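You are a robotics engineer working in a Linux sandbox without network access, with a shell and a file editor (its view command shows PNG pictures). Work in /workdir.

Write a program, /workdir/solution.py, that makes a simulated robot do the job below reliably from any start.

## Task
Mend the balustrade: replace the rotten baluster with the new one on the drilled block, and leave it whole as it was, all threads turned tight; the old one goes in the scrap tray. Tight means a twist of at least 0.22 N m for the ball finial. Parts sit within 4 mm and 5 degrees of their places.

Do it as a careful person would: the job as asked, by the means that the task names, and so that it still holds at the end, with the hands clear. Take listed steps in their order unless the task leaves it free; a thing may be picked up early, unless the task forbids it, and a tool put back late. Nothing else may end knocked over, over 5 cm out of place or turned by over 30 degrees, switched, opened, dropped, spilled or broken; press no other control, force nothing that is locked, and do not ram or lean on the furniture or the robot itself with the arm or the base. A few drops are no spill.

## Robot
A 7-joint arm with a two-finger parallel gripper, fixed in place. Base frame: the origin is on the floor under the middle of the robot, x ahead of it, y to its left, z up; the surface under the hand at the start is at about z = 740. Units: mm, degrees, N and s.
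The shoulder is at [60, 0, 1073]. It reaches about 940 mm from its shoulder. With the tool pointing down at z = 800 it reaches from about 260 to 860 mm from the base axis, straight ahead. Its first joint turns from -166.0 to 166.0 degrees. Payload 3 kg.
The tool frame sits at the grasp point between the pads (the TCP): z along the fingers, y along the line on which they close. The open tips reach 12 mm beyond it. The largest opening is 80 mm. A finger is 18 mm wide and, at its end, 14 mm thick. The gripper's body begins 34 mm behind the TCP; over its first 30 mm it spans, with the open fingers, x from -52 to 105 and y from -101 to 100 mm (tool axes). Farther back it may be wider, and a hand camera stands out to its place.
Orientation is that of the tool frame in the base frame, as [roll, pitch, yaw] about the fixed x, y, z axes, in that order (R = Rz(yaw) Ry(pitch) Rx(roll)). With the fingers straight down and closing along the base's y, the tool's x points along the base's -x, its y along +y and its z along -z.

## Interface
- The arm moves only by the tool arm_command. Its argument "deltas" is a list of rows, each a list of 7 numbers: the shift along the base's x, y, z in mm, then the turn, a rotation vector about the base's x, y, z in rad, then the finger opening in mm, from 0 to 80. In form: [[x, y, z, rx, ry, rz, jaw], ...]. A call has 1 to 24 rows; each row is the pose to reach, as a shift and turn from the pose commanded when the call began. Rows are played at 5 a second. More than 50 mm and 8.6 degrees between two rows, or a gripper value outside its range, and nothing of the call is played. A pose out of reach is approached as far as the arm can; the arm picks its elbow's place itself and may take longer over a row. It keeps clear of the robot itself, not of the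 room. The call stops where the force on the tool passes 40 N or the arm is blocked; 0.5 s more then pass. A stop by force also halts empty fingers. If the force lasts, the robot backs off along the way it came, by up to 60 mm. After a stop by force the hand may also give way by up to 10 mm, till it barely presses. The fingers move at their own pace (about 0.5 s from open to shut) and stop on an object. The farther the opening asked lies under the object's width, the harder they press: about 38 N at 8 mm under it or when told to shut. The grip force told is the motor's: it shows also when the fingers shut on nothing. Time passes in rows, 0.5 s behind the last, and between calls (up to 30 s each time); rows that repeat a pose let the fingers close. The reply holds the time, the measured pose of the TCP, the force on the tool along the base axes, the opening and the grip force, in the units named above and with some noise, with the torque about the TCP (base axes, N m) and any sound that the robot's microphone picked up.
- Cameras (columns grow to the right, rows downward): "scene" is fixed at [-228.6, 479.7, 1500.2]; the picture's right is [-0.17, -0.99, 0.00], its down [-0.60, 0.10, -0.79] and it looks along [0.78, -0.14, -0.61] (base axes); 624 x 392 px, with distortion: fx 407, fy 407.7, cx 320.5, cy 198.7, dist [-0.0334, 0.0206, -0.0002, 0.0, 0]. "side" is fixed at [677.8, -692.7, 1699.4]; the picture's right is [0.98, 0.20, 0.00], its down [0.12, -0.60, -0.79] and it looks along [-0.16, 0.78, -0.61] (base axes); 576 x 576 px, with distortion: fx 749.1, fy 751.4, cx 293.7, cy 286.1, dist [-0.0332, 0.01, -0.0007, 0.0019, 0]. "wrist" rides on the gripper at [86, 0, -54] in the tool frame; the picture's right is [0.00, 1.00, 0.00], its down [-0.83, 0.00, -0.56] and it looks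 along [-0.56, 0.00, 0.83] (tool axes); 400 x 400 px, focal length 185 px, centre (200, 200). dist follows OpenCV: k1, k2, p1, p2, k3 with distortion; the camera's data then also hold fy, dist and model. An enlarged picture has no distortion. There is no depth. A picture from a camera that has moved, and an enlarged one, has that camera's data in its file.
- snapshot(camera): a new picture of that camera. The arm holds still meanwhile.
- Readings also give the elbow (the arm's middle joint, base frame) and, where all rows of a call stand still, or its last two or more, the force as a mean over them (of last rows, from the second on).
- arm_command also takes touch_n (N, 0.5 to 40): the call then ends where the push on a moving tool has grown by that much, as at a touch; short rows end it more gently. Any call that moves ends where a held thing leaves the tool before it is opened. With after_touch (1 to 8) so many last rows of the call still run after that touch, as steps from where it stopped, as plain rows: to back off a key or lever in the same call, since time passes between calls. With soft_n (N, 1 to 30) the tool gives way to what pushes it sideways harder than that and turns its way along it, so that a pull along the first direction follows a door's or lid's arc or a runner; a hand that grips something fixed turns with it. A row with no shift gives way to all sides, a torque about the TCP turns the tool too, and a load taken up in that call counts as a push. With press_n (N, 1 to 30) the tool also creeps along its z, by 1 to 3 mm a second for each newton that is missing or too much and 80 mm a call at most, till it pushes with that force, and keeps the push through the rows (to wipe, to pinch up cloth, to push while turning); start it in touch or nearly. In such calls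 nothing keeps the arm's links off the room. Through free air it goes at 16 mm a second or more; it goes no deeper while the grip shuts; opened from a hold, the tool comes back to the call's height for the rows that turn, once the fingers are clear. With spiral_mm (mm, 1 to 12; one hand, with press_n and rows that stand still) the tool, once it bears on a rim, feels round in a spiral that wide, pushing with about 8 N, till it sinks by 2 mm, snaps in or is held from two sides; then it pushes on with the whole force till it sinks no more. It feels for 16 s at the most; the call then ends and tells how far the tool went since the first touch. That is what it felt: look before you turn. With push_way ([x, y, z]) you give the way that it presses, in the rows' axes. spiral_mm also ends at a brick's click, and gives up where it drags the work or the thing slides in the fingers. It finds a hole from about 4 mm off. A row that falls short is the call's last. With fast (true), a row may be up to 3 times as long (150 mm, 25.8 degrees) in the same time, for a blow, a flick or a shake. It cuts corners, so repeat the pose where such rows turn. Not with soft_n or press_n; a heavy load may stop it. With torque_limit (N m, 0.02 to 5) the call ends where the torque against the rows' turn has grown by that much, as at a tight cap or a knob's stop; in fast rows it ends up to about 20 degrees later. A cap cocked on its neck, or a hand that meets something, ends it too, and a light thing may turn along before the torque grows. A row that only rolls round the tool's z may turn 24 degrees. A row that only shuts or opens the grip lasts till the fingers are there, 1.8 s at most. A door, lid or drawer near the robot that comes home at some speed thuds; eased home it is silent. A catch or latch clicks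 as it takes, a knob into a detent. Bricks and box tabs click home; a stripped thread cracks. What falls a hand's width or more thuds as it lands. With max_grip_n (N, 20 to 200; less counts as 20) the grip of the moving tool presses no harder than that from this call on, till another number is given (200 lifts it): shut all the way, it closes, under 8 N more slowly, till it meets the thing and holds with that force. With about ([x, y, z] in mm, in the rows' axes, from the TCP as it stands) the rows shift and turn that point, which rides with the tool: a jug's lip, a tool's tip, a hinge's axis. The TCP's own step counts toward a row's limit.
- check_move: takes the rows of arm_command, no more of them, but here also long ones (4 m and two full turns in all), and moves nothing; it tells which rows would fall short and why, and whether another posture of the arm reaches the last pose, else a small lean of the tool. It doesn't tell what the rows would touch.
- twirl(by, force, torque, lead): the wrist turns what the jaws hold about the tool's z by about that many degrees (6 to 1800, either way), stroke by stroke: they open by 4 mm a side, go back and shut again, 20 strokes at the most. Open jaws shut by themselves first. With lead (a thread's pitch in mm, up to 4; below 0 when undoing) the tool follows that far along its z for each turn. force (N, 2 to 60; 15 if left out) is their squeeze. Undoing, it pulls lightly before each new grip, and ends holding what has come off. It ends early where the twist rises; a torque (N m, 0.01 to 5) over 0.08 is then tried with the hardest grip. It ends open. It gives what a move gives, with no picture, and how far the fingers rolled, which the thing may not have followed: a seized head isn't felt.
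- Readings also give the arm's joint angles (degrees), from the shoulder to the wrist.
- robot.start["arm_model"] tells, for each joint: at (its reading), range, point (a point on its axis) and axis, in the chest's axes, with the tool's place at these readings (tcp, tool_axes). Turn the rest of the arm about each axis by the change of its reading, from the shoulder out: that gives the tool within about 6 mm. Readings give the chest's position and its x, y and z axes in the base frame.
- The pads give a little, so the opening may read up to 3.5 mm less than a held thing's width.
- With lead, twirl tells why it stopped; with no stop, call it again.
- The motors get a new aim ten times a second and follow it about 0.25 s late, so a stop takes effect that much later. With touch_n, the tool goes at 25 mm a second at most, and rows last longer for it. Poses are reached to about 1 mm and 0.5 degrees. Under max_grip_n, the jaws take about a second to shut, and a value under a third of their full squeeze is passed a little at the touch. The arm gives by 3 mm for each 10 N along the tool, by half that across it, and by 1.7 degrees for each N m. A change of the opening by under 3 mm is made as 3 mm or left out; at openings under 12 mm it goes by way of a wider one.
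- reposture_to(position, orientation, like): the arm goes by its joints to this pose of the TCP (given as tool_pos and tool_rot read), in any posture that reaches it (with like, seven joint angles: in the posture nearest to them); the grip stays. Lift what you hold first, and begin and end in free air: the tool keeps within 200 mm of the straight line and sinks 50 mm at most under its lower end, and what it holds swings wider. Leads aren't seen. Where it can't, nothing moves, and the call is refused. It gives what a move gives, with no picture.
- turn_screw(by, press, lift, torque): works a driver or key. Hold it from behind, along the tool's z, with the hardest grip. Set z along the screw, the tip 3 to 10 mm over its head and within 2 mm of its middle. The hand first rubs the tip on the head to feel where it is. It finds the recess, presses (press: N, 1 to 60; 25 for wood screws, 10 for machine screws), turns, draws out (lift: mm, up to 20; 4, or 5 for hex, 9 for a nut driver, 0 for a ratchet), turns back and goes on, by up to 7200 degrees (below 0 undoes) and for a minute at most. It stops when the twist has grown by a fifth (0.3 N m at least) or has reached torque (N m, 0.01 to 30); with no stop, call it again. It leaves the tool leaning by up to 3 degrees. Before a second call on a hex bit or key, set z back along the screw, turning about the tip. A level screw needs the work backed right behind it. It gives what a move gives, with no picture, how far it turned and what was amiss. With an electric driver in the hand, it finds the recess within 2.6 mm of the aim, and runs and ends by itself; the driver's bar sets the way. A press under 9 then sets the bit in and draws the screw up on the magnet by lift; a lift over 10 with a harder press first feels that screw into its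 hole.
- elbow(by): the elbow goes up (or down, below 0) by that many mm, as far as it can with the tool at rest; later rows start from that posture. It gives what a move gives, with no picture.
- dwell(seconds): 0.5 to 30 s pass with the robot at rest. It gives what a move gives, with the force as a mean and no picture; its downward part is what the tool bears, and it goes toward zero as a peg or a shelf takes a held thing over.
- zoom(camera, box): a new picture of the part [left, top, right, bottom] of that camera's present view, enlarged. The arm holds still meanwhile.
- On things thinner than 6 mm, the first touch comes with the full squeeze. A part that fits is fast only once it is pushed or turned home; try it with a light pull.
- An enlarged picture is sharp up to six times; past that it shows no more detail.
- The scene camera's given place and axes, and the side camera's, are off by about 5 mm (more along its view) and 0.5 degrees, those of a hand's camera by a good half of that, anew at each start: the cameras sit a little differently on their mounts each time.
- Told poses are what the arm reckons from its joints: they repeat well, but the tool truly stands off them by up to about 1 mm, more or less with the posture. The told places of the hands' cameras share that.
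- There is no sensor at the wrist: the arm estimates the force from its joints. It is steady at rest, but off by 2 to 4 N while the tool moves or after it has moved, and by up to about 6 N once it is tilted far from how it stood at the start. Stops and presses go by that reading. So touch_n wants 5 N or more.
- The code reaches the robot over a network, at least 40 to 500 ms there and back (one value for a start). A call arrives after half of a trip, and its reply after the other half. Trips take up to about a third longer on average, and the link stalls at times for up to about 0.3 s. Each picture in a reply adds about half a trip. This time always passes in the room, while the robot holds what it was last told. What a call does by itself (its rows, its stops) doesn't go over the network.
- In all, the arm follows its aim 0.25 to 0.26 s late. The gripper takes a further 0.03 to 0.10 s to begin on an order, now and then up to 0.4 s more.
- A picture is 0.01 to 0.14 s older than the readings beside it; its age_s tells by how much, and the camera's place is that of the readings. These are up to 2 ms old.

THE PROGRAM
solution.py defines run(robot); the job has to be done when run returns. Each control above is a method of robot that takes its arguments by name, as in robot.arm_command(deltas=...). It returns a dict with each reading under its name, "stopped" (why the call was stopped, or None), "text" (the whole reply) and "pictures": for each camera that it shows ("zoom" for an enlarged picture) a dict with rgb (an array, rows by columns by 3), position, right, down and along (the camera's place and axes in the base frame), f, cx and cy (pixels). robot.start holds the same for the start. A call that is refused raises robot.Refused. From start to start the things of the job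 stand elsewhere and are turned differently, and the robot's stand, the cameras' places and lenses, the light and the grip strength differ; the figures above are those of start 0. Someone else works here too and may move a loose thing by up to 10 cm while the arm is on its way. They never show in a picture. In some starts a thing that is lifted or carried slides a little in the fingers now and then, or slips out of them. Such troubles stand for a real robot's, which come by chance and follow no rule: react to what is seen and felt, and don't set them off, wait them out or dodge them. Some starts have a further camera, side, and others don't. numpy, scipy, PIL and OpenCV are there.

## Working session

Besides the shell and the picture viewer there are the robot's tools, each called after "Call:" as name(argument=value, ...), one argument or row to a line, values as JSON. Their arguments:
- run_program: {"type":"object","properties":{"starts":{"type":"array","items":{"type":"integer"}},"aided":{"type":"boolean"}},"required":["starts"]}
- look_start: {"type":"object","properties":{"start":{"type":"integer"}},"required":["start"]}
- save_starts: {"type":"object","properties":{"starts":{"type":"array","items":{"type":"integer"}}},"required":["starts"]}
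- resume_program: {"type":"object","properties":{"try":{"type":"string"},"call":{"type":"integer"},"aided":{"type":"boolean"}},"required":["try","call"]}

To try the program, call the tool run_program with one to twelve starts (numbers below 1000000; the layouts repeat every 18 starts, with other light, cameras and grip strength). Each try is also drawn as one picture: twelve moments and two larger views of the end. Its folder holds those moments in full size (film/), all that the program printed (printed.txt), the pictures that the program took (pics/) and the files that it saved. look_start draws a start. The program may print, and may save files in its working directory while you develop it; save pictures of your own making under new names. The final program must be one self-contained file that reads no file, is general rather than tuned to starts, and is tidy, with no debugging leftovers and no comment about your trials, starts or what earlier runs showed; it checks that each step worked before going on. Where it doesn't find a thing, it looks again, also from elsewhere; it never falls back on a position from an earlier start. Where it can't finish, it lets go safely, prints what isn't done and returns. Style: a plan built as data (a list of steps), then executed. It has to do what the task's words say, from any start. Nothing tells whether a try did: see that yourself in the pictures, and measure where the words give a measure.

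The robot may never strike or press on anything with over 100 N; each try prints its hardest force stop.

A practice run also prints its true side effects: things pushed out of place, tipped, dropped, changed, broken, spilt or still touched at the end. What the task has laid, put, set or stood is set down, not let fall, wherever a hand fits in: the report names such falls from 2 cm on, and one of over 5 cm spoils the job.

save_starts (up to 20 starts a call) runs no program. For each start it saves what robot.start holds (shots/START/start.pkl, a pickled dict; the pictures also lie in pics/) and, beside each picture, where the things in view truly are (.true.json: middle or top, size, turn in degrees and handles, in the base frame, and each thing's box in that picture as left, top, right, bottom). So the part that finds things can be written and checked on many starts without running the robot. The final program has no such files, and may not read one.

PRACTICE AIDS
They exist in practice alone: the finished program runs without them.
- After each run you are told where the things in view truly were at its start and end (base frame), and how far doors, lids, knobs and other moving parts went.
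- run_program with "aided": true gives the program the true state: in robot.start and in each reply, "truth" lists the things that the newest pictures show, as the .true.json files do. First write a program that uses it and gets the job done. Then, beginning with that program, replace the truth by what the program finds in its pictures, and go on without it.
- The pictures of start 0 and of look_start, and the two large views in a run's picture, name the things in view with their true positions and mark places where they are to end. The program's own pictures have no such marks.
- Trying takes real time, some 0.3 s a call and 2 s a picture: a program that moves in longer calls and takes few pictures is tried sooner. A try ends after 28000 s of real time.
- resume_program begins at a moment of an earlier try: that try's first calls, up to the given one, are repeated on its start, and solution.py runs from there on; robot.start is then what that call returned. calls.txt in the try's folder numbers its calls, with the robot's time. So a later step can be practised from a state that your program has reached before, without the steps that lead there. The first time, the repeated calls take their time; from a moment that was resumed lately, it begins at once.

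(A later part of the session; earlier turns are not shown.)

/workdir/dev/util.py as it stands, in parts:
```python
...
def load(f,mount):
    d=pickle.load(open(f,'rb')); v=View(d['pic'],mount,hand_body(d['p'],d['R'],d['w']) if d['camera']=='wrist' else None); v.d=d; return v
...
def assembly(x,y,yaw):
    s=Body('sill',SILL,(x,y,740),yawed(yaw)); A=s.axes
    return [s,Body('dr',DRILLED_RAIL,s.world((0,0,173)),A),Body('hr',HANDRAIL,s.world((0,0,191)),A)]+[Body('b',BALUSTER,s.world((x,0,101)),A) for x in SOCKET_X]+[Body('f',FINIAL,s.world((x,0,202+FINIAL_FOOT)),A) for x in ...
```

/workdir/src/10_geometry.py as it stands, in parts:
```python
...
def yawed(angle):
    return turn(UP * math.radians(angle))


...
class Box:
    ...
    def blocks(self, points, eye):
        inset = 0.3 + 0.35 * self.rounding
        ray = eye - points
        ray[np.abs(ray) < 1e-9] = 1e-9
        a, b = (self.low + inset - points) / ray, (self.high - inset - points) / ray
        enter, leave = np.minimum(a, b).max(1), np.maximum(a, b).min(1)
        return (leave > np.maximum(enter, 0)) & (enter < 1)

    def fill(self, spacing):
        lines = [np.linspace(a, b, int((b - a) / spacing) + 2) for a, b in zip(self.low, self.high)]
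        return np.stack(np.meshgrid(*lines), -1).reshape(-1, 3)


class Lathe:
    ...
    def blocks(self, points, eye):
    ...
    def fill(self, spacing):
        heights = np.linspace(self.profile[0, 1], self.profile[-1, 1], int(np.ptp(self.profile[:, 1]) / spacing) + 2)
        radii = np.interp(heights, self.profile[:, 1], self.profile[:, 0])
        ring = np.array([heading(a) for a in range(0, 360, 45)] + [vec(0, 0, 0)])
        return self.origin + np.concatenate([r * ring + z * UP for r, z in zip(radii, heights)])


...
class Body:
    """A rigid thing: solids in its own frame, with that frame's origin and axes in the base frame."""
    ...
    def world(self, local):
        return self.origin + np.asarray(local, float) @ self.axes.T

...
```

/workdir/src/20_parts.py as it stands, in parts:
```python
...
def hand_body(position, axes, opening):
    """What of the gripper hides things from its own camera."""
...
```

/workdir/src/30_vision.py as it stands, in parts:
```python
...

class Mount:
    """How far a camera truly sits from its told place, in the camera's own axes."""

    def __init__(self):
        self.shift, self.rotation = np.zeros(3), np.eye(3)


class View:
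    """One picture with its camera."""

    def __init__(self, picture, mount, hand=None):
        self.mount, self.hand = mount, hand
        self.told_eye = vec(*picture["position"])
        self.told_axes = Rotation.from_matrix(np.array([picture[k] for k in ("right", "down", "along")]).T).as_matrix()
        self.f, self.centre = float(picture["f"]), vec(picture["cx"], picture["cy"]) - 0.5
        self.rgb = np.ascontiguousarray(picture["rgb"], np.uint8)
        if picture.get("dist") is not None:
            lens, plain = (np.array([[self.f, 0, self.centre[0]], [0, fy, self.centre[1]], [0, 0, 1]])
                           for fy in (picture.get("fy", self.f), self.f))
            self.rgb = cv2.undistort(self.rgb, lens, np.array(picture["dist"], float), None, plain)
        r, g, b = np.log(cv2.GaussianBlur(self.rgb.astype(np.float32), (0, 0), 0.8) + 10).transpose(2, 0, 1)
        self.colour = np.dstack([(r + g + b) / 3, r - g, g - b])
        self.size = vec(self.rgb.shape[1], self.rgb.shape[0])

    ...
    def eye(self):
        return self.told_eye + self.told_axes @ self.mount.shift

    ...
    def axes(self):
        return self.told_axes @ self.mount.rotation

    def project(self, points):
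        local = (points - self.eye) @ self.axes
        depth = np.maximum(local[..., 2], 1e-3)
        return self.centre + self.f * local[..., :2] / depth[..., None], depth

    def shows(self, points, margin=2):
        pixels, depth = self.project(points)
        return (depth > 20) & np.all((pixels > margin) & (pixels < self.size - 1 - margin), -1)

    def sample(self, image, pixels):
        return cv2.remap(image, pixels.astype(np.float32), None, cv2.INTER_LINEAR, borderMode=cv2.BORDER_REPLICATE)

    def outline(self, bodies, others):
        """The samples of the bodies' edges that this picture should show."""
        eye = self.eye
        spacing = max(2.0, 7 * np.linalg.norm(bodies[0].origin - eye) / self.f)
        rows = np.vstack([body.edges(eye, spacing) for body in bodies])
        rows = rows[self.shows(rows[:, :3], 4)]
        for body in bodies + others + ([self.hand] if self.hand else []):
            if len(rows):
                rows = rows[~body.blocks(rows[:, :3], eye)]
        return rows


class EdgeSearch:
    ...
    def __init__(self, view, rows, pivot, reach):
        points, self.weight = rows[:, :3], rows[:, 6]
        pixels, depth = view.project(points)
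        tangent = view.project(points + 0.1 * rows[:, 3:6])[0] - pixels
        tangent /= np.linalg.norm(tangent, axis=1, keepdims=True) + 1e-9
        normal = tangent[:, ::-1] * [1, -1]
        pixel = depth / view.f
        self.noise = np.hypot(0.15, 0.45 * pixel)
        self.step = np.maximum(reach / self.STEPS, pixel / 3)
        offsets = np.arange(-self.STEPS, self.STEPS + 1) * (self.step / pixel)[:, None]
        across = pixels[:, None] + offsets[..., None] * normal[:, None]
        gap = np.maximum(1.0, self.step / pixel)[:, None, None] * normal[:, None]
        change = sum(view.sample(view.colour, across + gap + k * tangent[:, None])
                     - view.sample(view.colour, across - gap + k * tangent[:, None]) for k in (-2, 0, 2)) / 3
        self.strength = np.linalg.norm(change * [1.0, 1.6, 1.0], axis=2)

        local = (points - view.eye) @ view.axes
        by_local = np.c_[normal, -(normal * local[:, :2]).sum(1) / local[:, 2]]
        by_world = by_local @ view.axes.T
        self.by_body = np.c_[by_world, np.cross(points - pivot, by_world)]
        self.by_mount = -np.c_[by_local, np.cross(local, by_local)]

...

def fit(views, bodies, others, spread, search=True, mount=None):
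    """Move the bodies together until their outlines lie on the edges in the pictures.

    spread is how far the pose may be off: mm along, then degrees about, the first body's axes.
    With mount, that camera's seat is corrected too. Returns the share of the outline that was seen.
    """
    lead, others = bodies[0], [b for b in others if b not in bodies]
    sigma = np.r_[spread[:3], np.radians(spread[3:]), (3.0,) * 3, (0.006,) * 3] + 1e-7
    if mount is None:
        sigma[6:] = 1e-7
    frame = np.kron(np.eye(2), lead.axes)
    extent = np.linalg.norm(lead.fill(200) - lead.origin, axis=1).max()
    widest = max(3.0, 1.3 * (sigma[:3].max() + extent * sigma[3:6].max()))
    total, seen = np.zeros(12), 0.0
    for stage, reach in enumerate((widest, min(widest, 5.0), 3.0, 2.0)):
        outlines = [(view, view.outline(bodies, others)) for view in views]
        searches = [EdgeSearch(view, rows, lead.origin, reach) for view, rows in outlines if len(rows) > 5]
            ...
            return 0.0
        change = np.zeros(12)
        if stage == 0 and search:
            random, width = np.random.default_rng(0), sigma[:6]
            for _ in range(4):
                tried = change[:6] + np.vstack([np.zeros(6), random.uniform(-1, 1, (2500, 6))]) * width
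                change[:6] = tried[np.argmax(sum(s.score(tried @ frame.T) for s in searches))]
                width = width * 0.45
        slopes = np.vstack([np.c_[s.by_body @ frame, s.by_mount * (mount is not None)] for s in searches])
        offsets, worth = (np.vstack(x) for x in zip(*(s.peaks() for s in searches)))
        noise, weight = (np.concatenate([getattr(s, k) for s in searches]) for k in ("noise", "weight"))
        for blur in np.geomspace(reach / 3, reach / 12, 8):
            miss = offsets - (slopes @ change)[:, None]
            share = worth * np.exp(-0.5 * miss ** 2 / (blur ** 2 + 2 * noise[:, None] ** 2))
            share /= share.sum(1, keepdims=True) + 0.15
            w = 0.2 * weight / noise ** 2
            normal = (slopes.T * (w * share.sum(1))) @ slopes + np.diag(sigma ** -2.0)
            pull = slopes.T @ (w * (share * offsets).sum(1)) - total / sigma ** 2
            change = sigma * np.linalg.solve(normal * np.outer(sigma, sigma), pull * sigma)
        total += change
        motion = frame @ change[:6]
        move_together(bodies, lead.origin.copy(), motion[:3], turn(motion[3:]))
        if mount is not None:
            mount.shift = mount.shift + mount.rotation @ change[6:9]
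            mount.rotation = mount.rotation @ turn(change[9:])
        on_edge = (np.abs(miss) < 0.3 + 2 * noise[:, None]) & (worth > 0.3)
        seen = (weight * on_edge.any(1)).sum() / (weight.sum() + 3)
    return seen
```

View /workdir/dev/m.png

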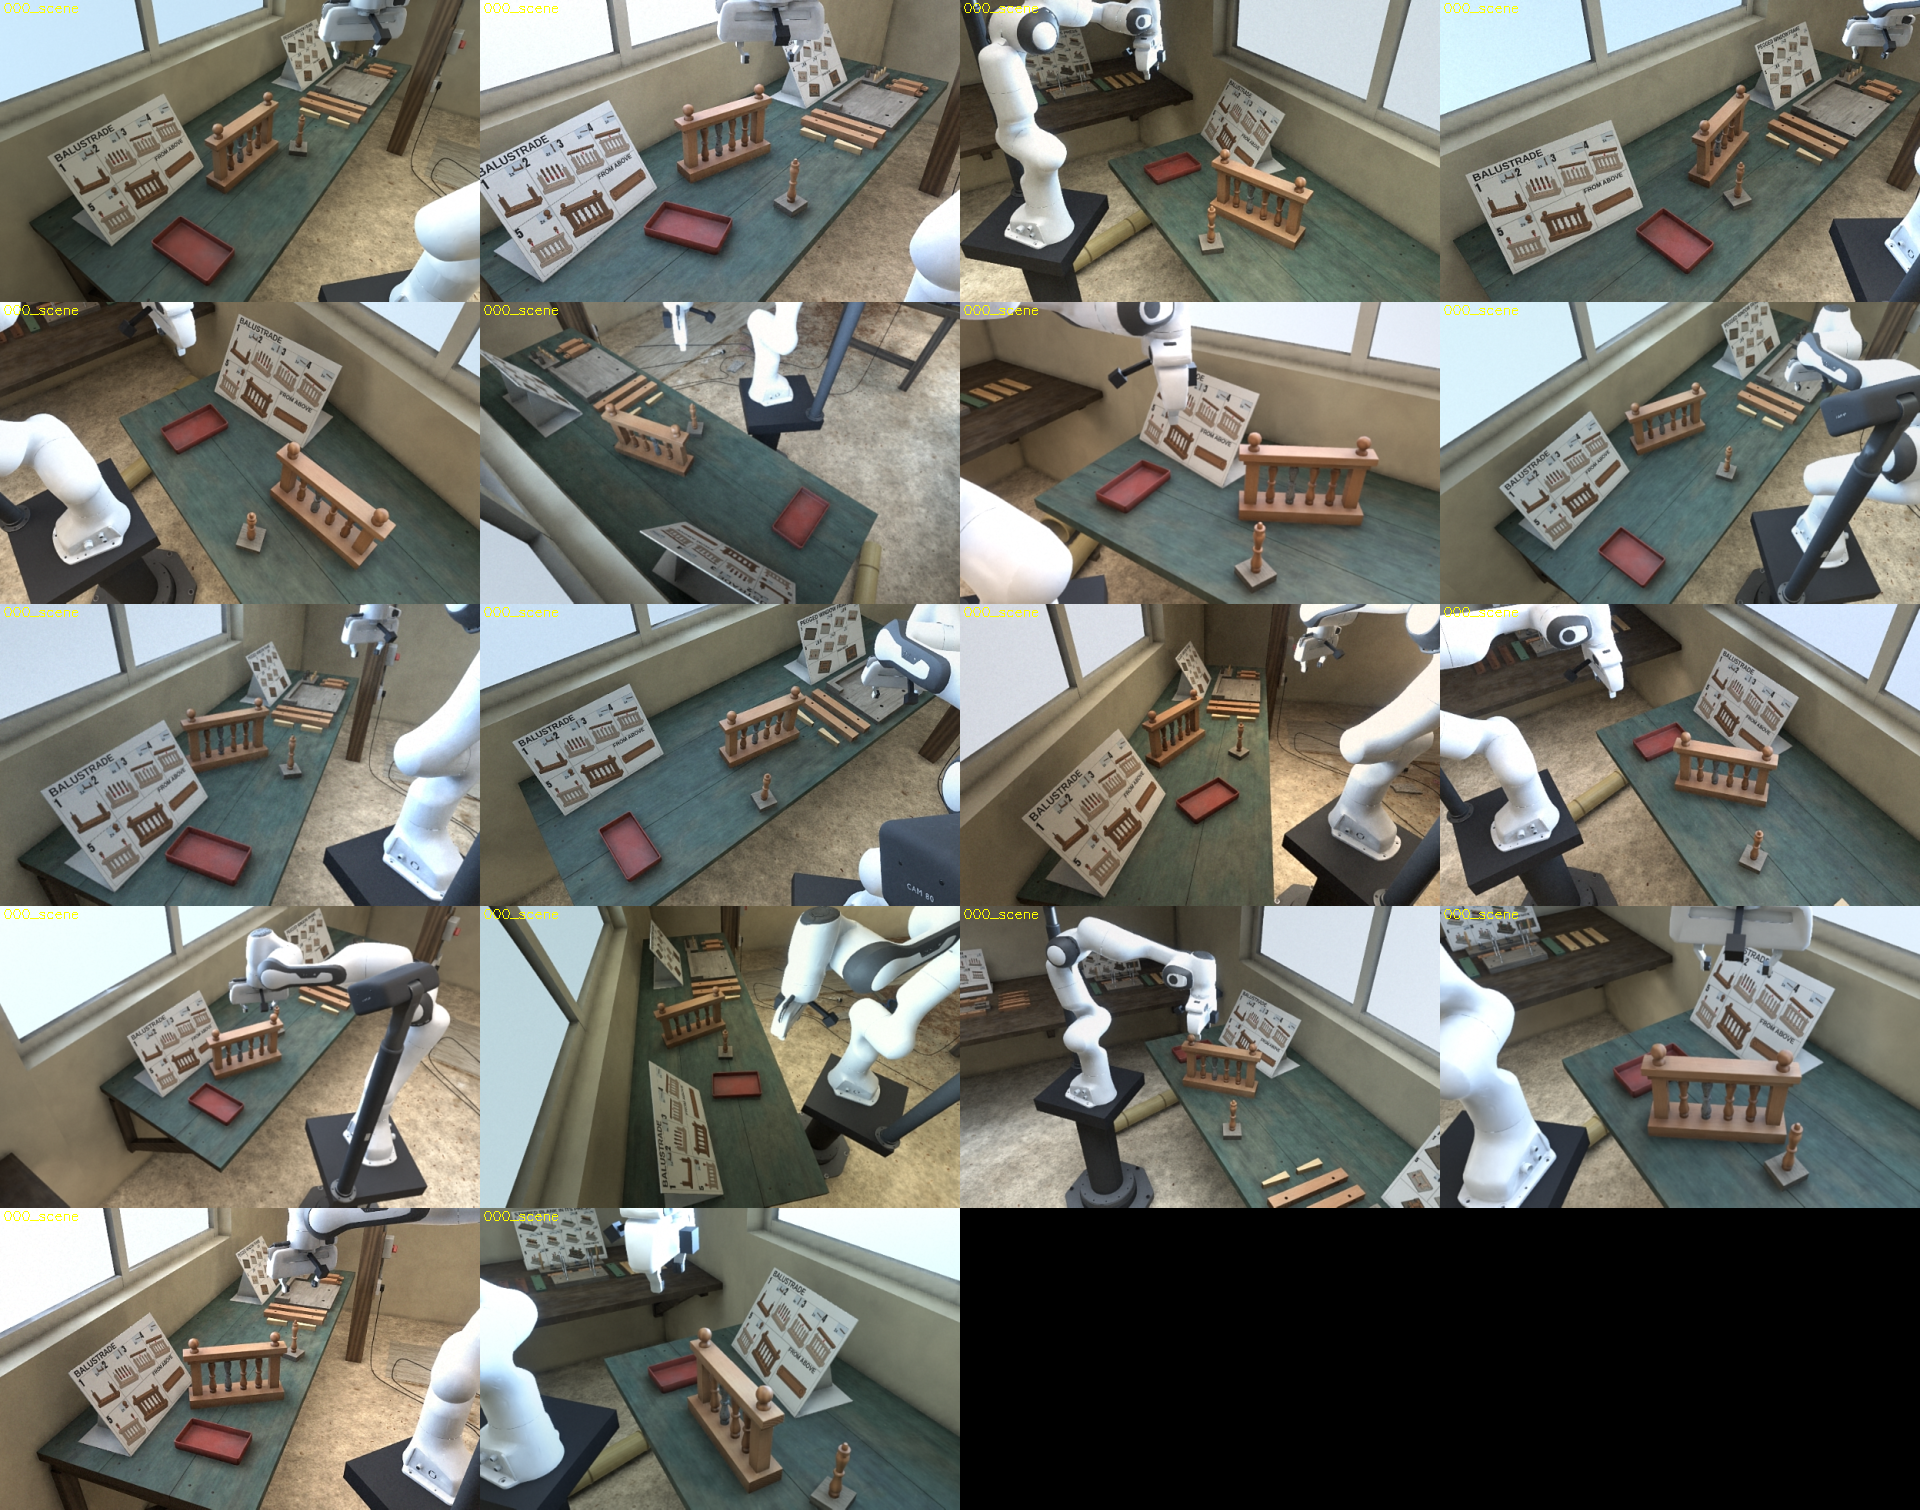

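```bash
cd /workdir; cat > dev/col.py <<'E'
exec(open('/workdir/dev/util.py').read())
ims=[]
for s in range(18):
    st=pickle.load(open(f'shots/{s}/start.pkl','rb'))
    out=[]
    for cam,pic in st['pictures'].items():
        v=View(pic,Mount())
        X,Y=np.meshgrid(np.arange(-200,1000,10.),np.arange(-900,900,10.)); P=np.stack([X,Y,0*X+740],-1)
        ok=v.shows(P)&(np.hypot(X,Y)<1000)&(np.hypot(X,Y)>350); c=v.sample(v.colour,v.project(P)[0])[ok]
        c=c[c[:,0]<5.0]
        g=c[c[:,1]<np.percentile(c[:,1],15)]
        m=np.median(g,0)
        for _ in range(5): m=np.median(c[(np.abs(c-m)<[.8,.07,.1]).all(1)],0)
        T=[t for t in json.load(open(f'shots/{s}/pics/000_scene.true.json'))['things'] if t['name']=='balustrade sill'][0]
        b=Body('s',SILL,T['centre'][:2]+[740],yawed(T['yaw']))
        R=b.world([(x,y,0) for x in np.linspace(-150,150,20) for y in (-100,-70,70,100)]); R=R[v.shows(R)]
        R=R[~np.any([k.blocks(R,v.eye) for k in assembly(*T['centre'][:2],T['yaw'])],0)] if len(R) else R
        t=np.median(v.sample(v.colour,v.project(R)[0][None])[0],0) if len(R)>5 else None
        print(s,cam,m,t,round(((np.abs(c-m)<[.8,.07,.1]).all(1)).mean(),2))
E
python3 dev/col.py
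```

```text
0 scene [ 4.47 -0.17  0.09] [ 4.3  -0.13  0.12] 0.35
0 wrist [ 4.38 -0.18  0.07] [ 4.22 -0.14  0.08] 0.34
0 side [ 4.64 -0.18  0.06] [ 4.57 -0.12  0.07] 0.41
1 scene [ 4.71 -0.2  -0.03] [ 4.59 -0.16 -0.02] 0.45
1 wrist [ 4.61 -0.25 -0.03] [ 4.5  -0.23 -0.03] 0.47
1 side [ 4.77 -0.21 -0.02] [ 4.63 -0.18 -0.01] 0.49
2 scene [ 4.56 -0.15  0.13] [ 4.67 -0.07  0.16] 0.31
2 wrist [ 4.73 -0.14  0.09] [ 4.9  -0.15  0.09] 0.5
2 side [ 4.64 -0.16  0.1 ] [ 4.72 -0.09  0.13] 0.31
3 scene [ 4.48 -0.15  0.08] [ 4.34 -0.14  0.08] 0.45
3 wrist [ 4.67 -0.14  0.09] [ 4.64 -0.15  0.09] 0.62
3 side [ 4.41 -0.14  0.07] [ 4.41 -0.06  0.07] 0.56
4 scene [ 4.52 -0.15  0.06] [ 4.49 -0.05  0.09] 0.28
4 wrist [ 4.53 -0.13  0.09] [ 4.43 -0.05  0.13] 0.37
4 side [ 4.52 -0.12  0.11] [ 4.43 -0.03  0.14] 0.32
5 scene [ 4.41 -0.2   0.02] [ 4.27 -0.21  0.03] 0.42
5 wrist [ 4.5  -0.2  -0.01] [ 4.42 -0.14  0.  ] 0.57
5 side [ 4.43 -0.2   0.01] [ 4.34 -0.19  0.02] 0.61
6 scene [ 4.72 -0.13  0.03] [ 4.65 -0.07  0.04] 0.47
6 wrist [ 4.61 -0.13  0.04] [ 4.49 -0.11  0.03] 0.51
6 side [ 4.63 -0.17  0.  ] [ 4.38 -0.13  0.03] 0.37
7 scene [ 4.63 -0.24  0.01] [ 4.39 -0.19  0.03] 0.37
7 wrist [ 4.81 -0.23 -0.01] [ 4.61 -0.23 -0.02] 0.58
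7 side [ 4.6  -0.25 -0.01] [ 4.34 -0.21  0.  ] 0.4
8 scene [ 4.62 -0.22 -0.01] [ 4.44 -0.2  -0.  ] 0.36
8 wrist [ 4.59 -0.22 -0.04] [ 4.47 -0.2  -0.05] 0.45
8 side [ 4.62 -0.19  0.06] [ 4.47 -0.18  0.06] 0.33
9 scene [ 4.61 -0.23 -0.03] [ 4.49 -0.12  0.04] 0.33
9 wrist [ 4.56 -0.15  0.01] [ 4.55 -0.13  0.01] 0.29
9 side [ 4.66 -0.29 -0.08] [ 4.46 -0.18 -0.02] 0.34
10 scene [ 4.6  -0.04  0.2 ] [ 4.55 -0.06  0.21] 0.37
10 wrist [ 4.6  -0.13  0.17] [ 4.55 -0.12  0.17] 0.38
10 side [ 4.56 -0.12  0.16] [ 4.61 -0.13  0.17] 0.45
11 scene [ 4.63 -0.17  0.02] [ 4.5  -0.13  0.03] 0.29
11 wrist [ 4.54 -0.2   0.03] [ 4.51 -0.19  0.01] 0.42
11 side [ 4.66 -0.19  0.04] [ 4.56 -0.18  0.05] 0.26
12 scene [ 4.71 -0.15  0.03] [ 4.55 -0.15  0.04] 0.36
12 wrist [ 4.59 -0.14  0.05] [ 4.44 -0.12  0.05] 0.55
12 side [ 4.65 -0.15  0.05] [ 4.48 -0.13  0.06] 0.52
13 scene [ 4.29 -0.11  0.21] [ 4.21 -0.09  0.23] 0.39
13 wrist [ 4.44 -0.11  0.18] [ 4.44 -0.05  0.2 ] 0.5
13 side [ 4.35 -0.1   0.21] [ 4.43 -0.09  0.22] 0.37
14 scene [ 4.57 -0.17  0.06] [ 4.56 -0.16  0.07] 0.37
14 wrist [ 4.58 -0.15  0.06] [ 4.48 -0.14  0.05] 0.54
14 side [ 4.47 -0.15  0.08] [ 4.48 -0.17  0.07] 0.36
15 scene [ 4.6  -0.23 -0.02] [ 4.48 -0.22 -0.01] 0.29
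15 wrist [ 4.67 -0.21 -0.01] [ 4.52 -0.19  0.  ] 0.35
15 side [ 4.62 -0.25 -0.03] [ 4.51 -0.26 -0.04] 0.53
16 scene [ 4.71 -0.13  0.06] [ 4.53 -0.12  0.07] 0.35
16 wrist [ 4.74 -0.12  0.05] [ 4.59 -0.13  0.04] 0.6
16 side [ 4.76 -0.06  0.06] [ 4.58 -0.07  0.07] 0.27
17 scene [ 4.43 -0.23  0.03] [ 4.4  -0.24  0.03] 0.34
17 wrist [ 4.47 -0.14  0.07] [ 4.39 -0.14  0.06] 0.51
17 side [ 4.51 -0.11  0.11] [ 4.45 -0.11  0.11] 0.54
```

```bash
cd /workdir; python3 - <<'E'
s=open('src/30_vision.py').read()
s=s.replace('''class Mount:
    """How far a camera truly sits from its told place, in the camera's own axes."""

    def __init__(self):
        self.shift, self.rotation = np.zeros(3), np.eye(3)
''','''def ramp(values, low, high):
    return np.clip((values - low) / (high - low), 0, 1).astype(np.float32)


class Camera:
    """How far a camera truly sits from its told place, in its own axes, and how it renders the bench."""

    def __init__(self):
        self.shift, self.rotation, self.bench_colour = np.zeros(3), np.eye(3), None

    def learn_bench(self, views):
        """The bench top is the large bluish green surface in front of the robot."""
        x, y = np.meshgrid(np.arange(-200, 1000, 10.0), np.arange(-900, 900, 10.0))
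        plane = np.dstack([x, y, np.full_like(x, BENCH_Z)])
        near = np.abs(np.hypot(x, y) - 675) < 325
        colours = np.vstack([v.sample(v.colour, v.project(plane)[0])[near & v.shows(plane)] for v in views])
        colours = colours[colours[:, 0] <= np.percentile(colours[:, 0], 85)]
        middle = np.median(colours[colours[:, 1] <= np.percentile(colours[:, 1], 15)], axis=0)
        for _ in range(5):
            middle = np.median(colours[(np.abs(colours - middle) < [0.8, 0.07, 0.1]).all(1)], axis=0)
        self.bench_colour = middle
''')
s=s.replace('''    def __init__(self, picture, mount, hand=None):
        self.mount, self.hand = mount, hand
''','''    def __init__(self, picture, camera, hand=None):
        self.camera, self.hand, self.tints = camera, hand, {}
''')
s=s.replace('self.mount.shift','self.camera.shift').replace('self.mount.rotation','self.camera.rotation')
s=s.replace('''    def outline(self, bodies, others):''','''    def tint(self, name):
        """For each pixel, from 0 to 1, how much it looks like bench, wood, red plastic or grey wood."""
        if not self.tints:
            light, warm, yellow = (self.colour - self.camera.bench_colour).transpose(2, 0, 1)
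            red = ramp(warm - yellow, 0.36, 0.5) * ramp(warm, 0.35, 0.5)
            dull = ramp(light, 0.75, 0.55) * ramp(light, -1.3, -1.0)
            self.tints = {"bench": ramp(warm, 0.19, 0.13) * ramp(np.abs(yellow - 0.03), 0.14, 0.09) * dull,
                          "wood": ramp(warm, 0.15, 0.36) * (1 - red), "red": red, "grey": ramp(warm, 0.4, 0.2)}
        return self.tints[name]

    def outline(self, bodies, others):''')
s=s.replace('search=True, mount=None','search=True, camera=None').replace("With mount, that camera's seat","With camera, that camera's seat").replace('if mount is None','if camera is None').replace('s.by_mount * (mount is not None)','s.by_camera * (camera is not None)').replace('by_mount','by_camera').replace('if mount is not None','if camera is not None').replace('mount.shift','camera.shift').replace('mount.rotation','camera.rotation')
open('src/30_vision.py','w').write(s)
E
sed -i 's/Mount()/Camera()/' dev/*.py; grep -n mount src/30_vision.py
cat > dev/col2.py <<'E'
exec(open('/workdir/dev/util.py').read())
ims=[]
for s in map(int,sys.argv[1:]):
    st=pickle.load(open(f'shots/{s}/start.pkl','rb'))
    for cam in ('scene','wrist'):
        c=Camera(); v=View(st['pictures'][cam],c); c.learn_bench([v])
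        t=(np.dstack([v.tint('wood'),v.tint('bench'),v.tint('red')])*255).astype('u1')
        for im in (v.rgb[...,::-1],t): ims.append(cv2.resize(im,None,fx=300/im.shape[0],fy=300/im.shape[0],interpolation=cv2.INTER_AREA))
W=max(sum(i.shape[1] for i in ims[k:k+4]) for k in range(0,len(ims),4))
cv2.imwrite('dev/m.png',np.vstack([np.pad(np.hstack(ims[k:k+4]),((0,0),(0,W-sum(i.shape[1] for i in ims[k:k+4])),(0,0))) for k in range(0,len(ims),4)]))
E
python3 dev/col2.py 0 2 5 10 17
```

```text
(no output)
```

View /workdir/dev/m.png

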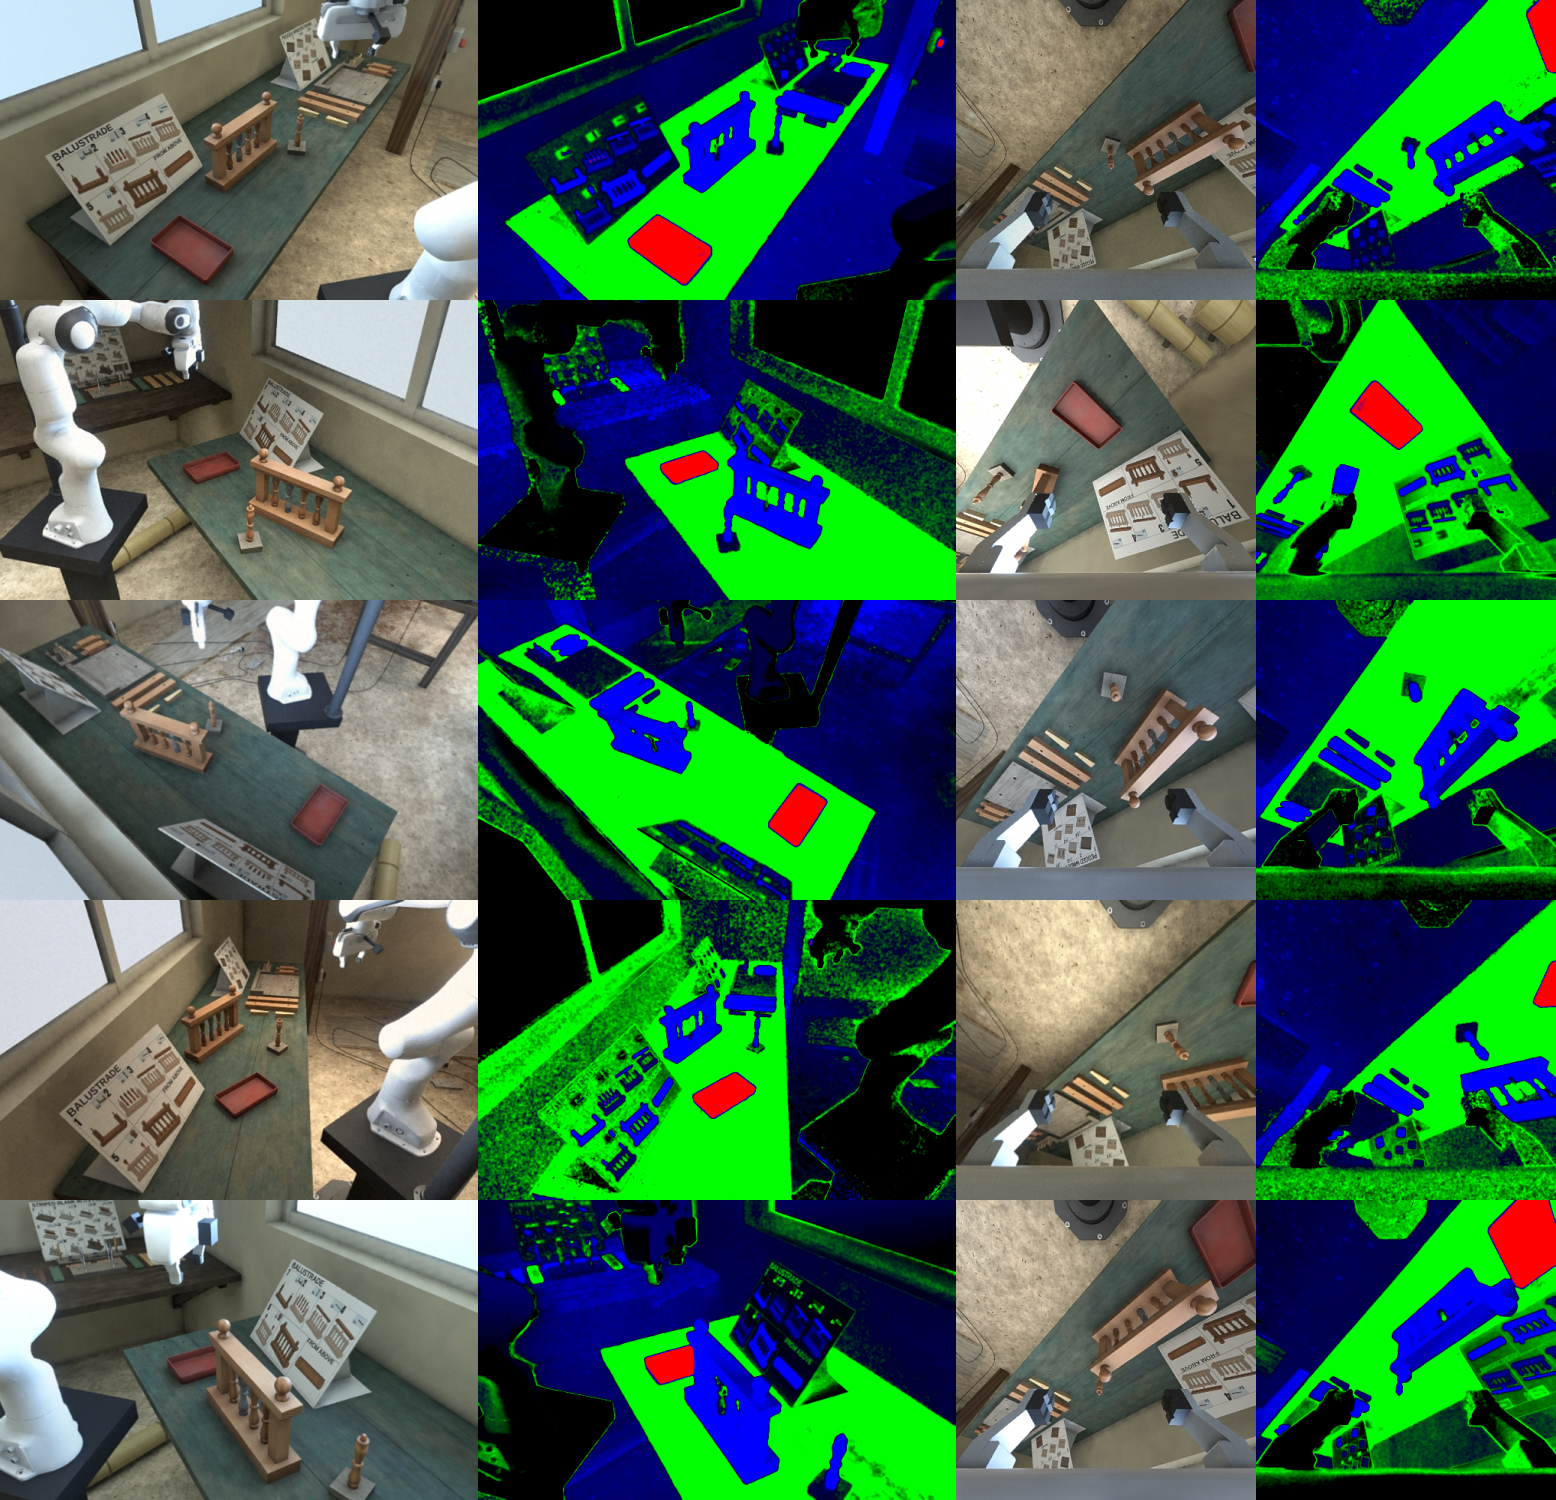

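```bash
cd /workdir; python3 - <<'E'
s=open('src/30_vision.py').read()
a=s.index("            dull = ramp(light"); b=s.index("        return self.tints[name]")
s=s[:a]+'''            calm = cv2.GaussianBlur(warm + 0.12 * np.maximum(light, 0), (0, 0), 1.2)
            bench = ramp(calm, 0.125, 0.095) * ramp(np.abs(yellow - 0.02), 0.12, 0.08) * ramp(light, -1.1, -0.9)
            self.tints = {"bench": cv2.morphologyEx(bench, cv2.MORPH_OPEN, np.ones((3, 3))), "red": red,
                          "wood": ramp(warm, 0.15, 0.36) * (1 - red), "grey": ramp(warm, 0.4, 0.2)}
'''+s[b:]
open('src/30_vision.py','w').write(s)
E
python3 dev/col2.py 2 4 9 10 13 17
```

```text
(no output)
```

View /workdir/dev/m.png

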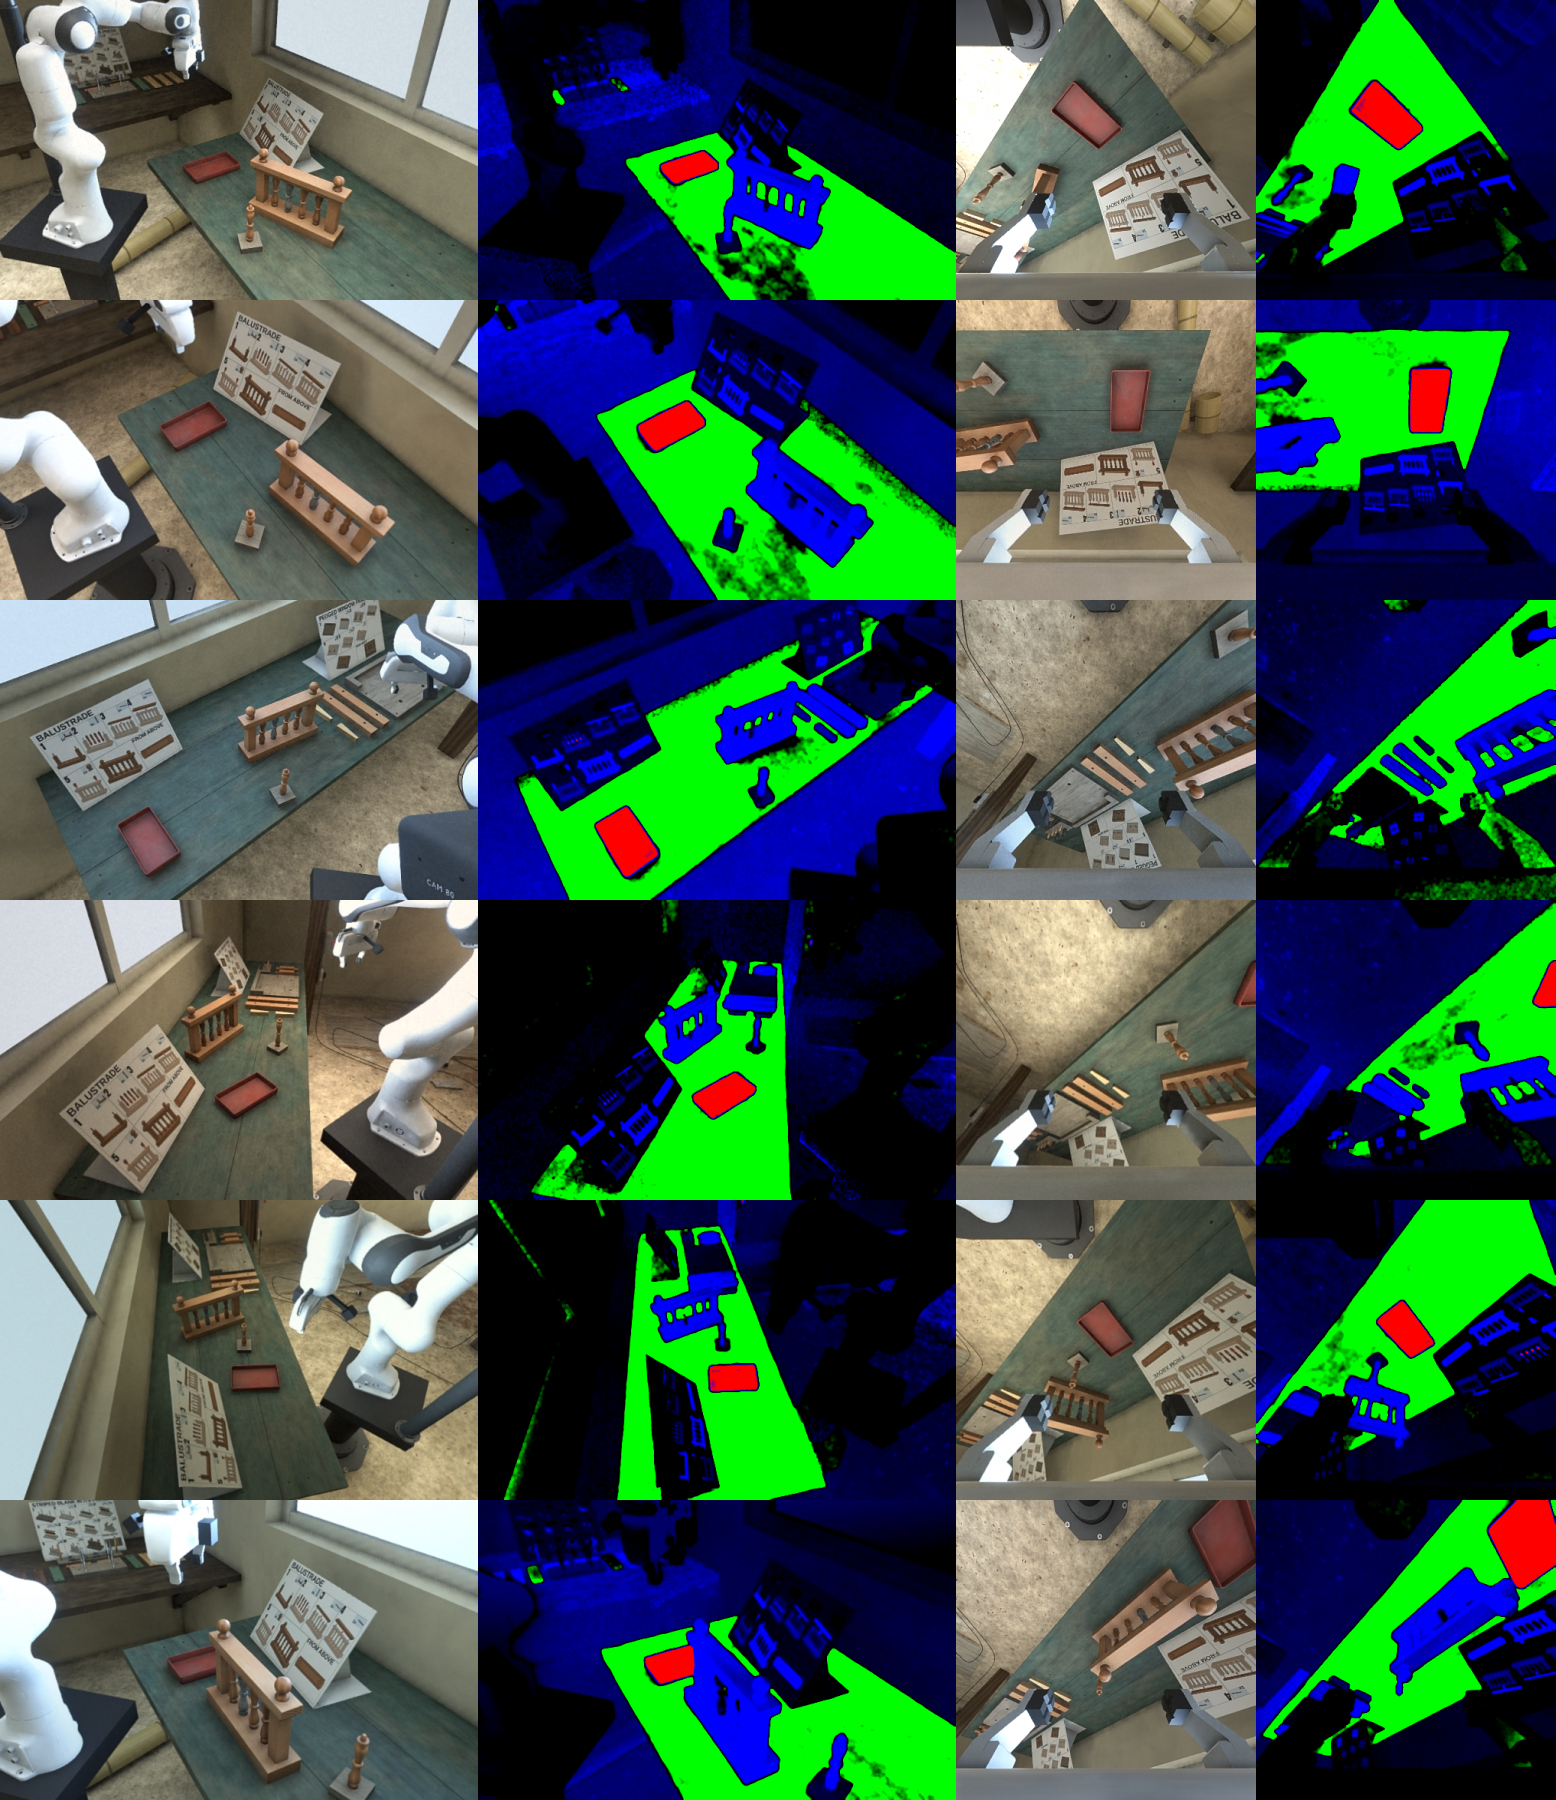

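```bash
cd /workdir; python3 - <<'E'
s=open('src/30_vision.py').read()
a=s.index("    def tint(self, name):"); b=s.index("    def outline(self")
s=s[:a]+'''    def tint(self, name):
        """For each pixel, from 0 to 1, how much it looks like bench, wood, red plastic or grey wood."""
        if name not in self.tints:
            light, warm, yellow = (self.colour - self.camera.bench_colour).transpose(2, 0, 1)
            red = ramp(warm - yellow, 0.36, 0.5) * ramp(warm, 0.35, 0.5)
            self.tints.update(red=red, wood=ramp(warm, 0.15, 0.36) * (1 - red), grey=ramp(warm, 0.4, 0.2))
            if name == "bench":
                self.tints[name] = self.bench_mask(light, warm, yellow)
        return self.tints[name]

    def bench_mask(self, light, warm, yellow):
        """Plainly green pixels, and the worn patches that join them without a sharp edge."""
        calm = cv2.GaussianBlur(warm + 0.12 * np.maximum(light, 0), (0, 0), 1.2)
        loose = (calm < 0.22) & (np.abs(yellow - 0.02) < 0.12) & (light > -1.0) & ~self.own_hand()
        plain = ndimage.binary_opening(loose & (calm < 0.1), np.ones((3, 3)))
        patches, count = ndimage.label(loose & (ndimage.gaussian_gradient_magnitude(light, 0.8) < 0.035))
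        green = np.r_[0, ndimage.mean(plain, patches, np.arange(1, count + 1))] > 0.5
        return (plain | green[patches]).astype(np.float32)

    def own_hand(self):
        """The pixels that the gripper covers."""
        mask = np.zeros(self.rgb.shape[:2], np.uint8)
        for solid in self.hand.solids if self.hand else []:
            pixels, depth = self.project(self.hand.world(solid.fill(15)))
            cv2.fillConvexPoly(mask, cv2.convexHull(pixels[depth > 10].astype(np.int32)), 1)
        return mask > 0

'''+s[b:]
open('src/30_vision.py','w').write(s)
s=open('dev/col2.py').read()
s=s.replace("v=View(st['pictures'][cam],c);","v=View(st['pictures'][cam],c,hand_body(vec(*st['tool_pos']),Rotation.from_euler('xyz',st['tool_rot'],degrees=True).as_matrix(),80) if cam=='wrist' else None);").replace("v.tint('red')]","np.maximum(v.tint('red'),.4*v.own_hand())]")
open('dev/col2.py','w').write(s)
E
python3 dev/col2.py 2 4 9 10 13 17
```

```text
(no output)
```

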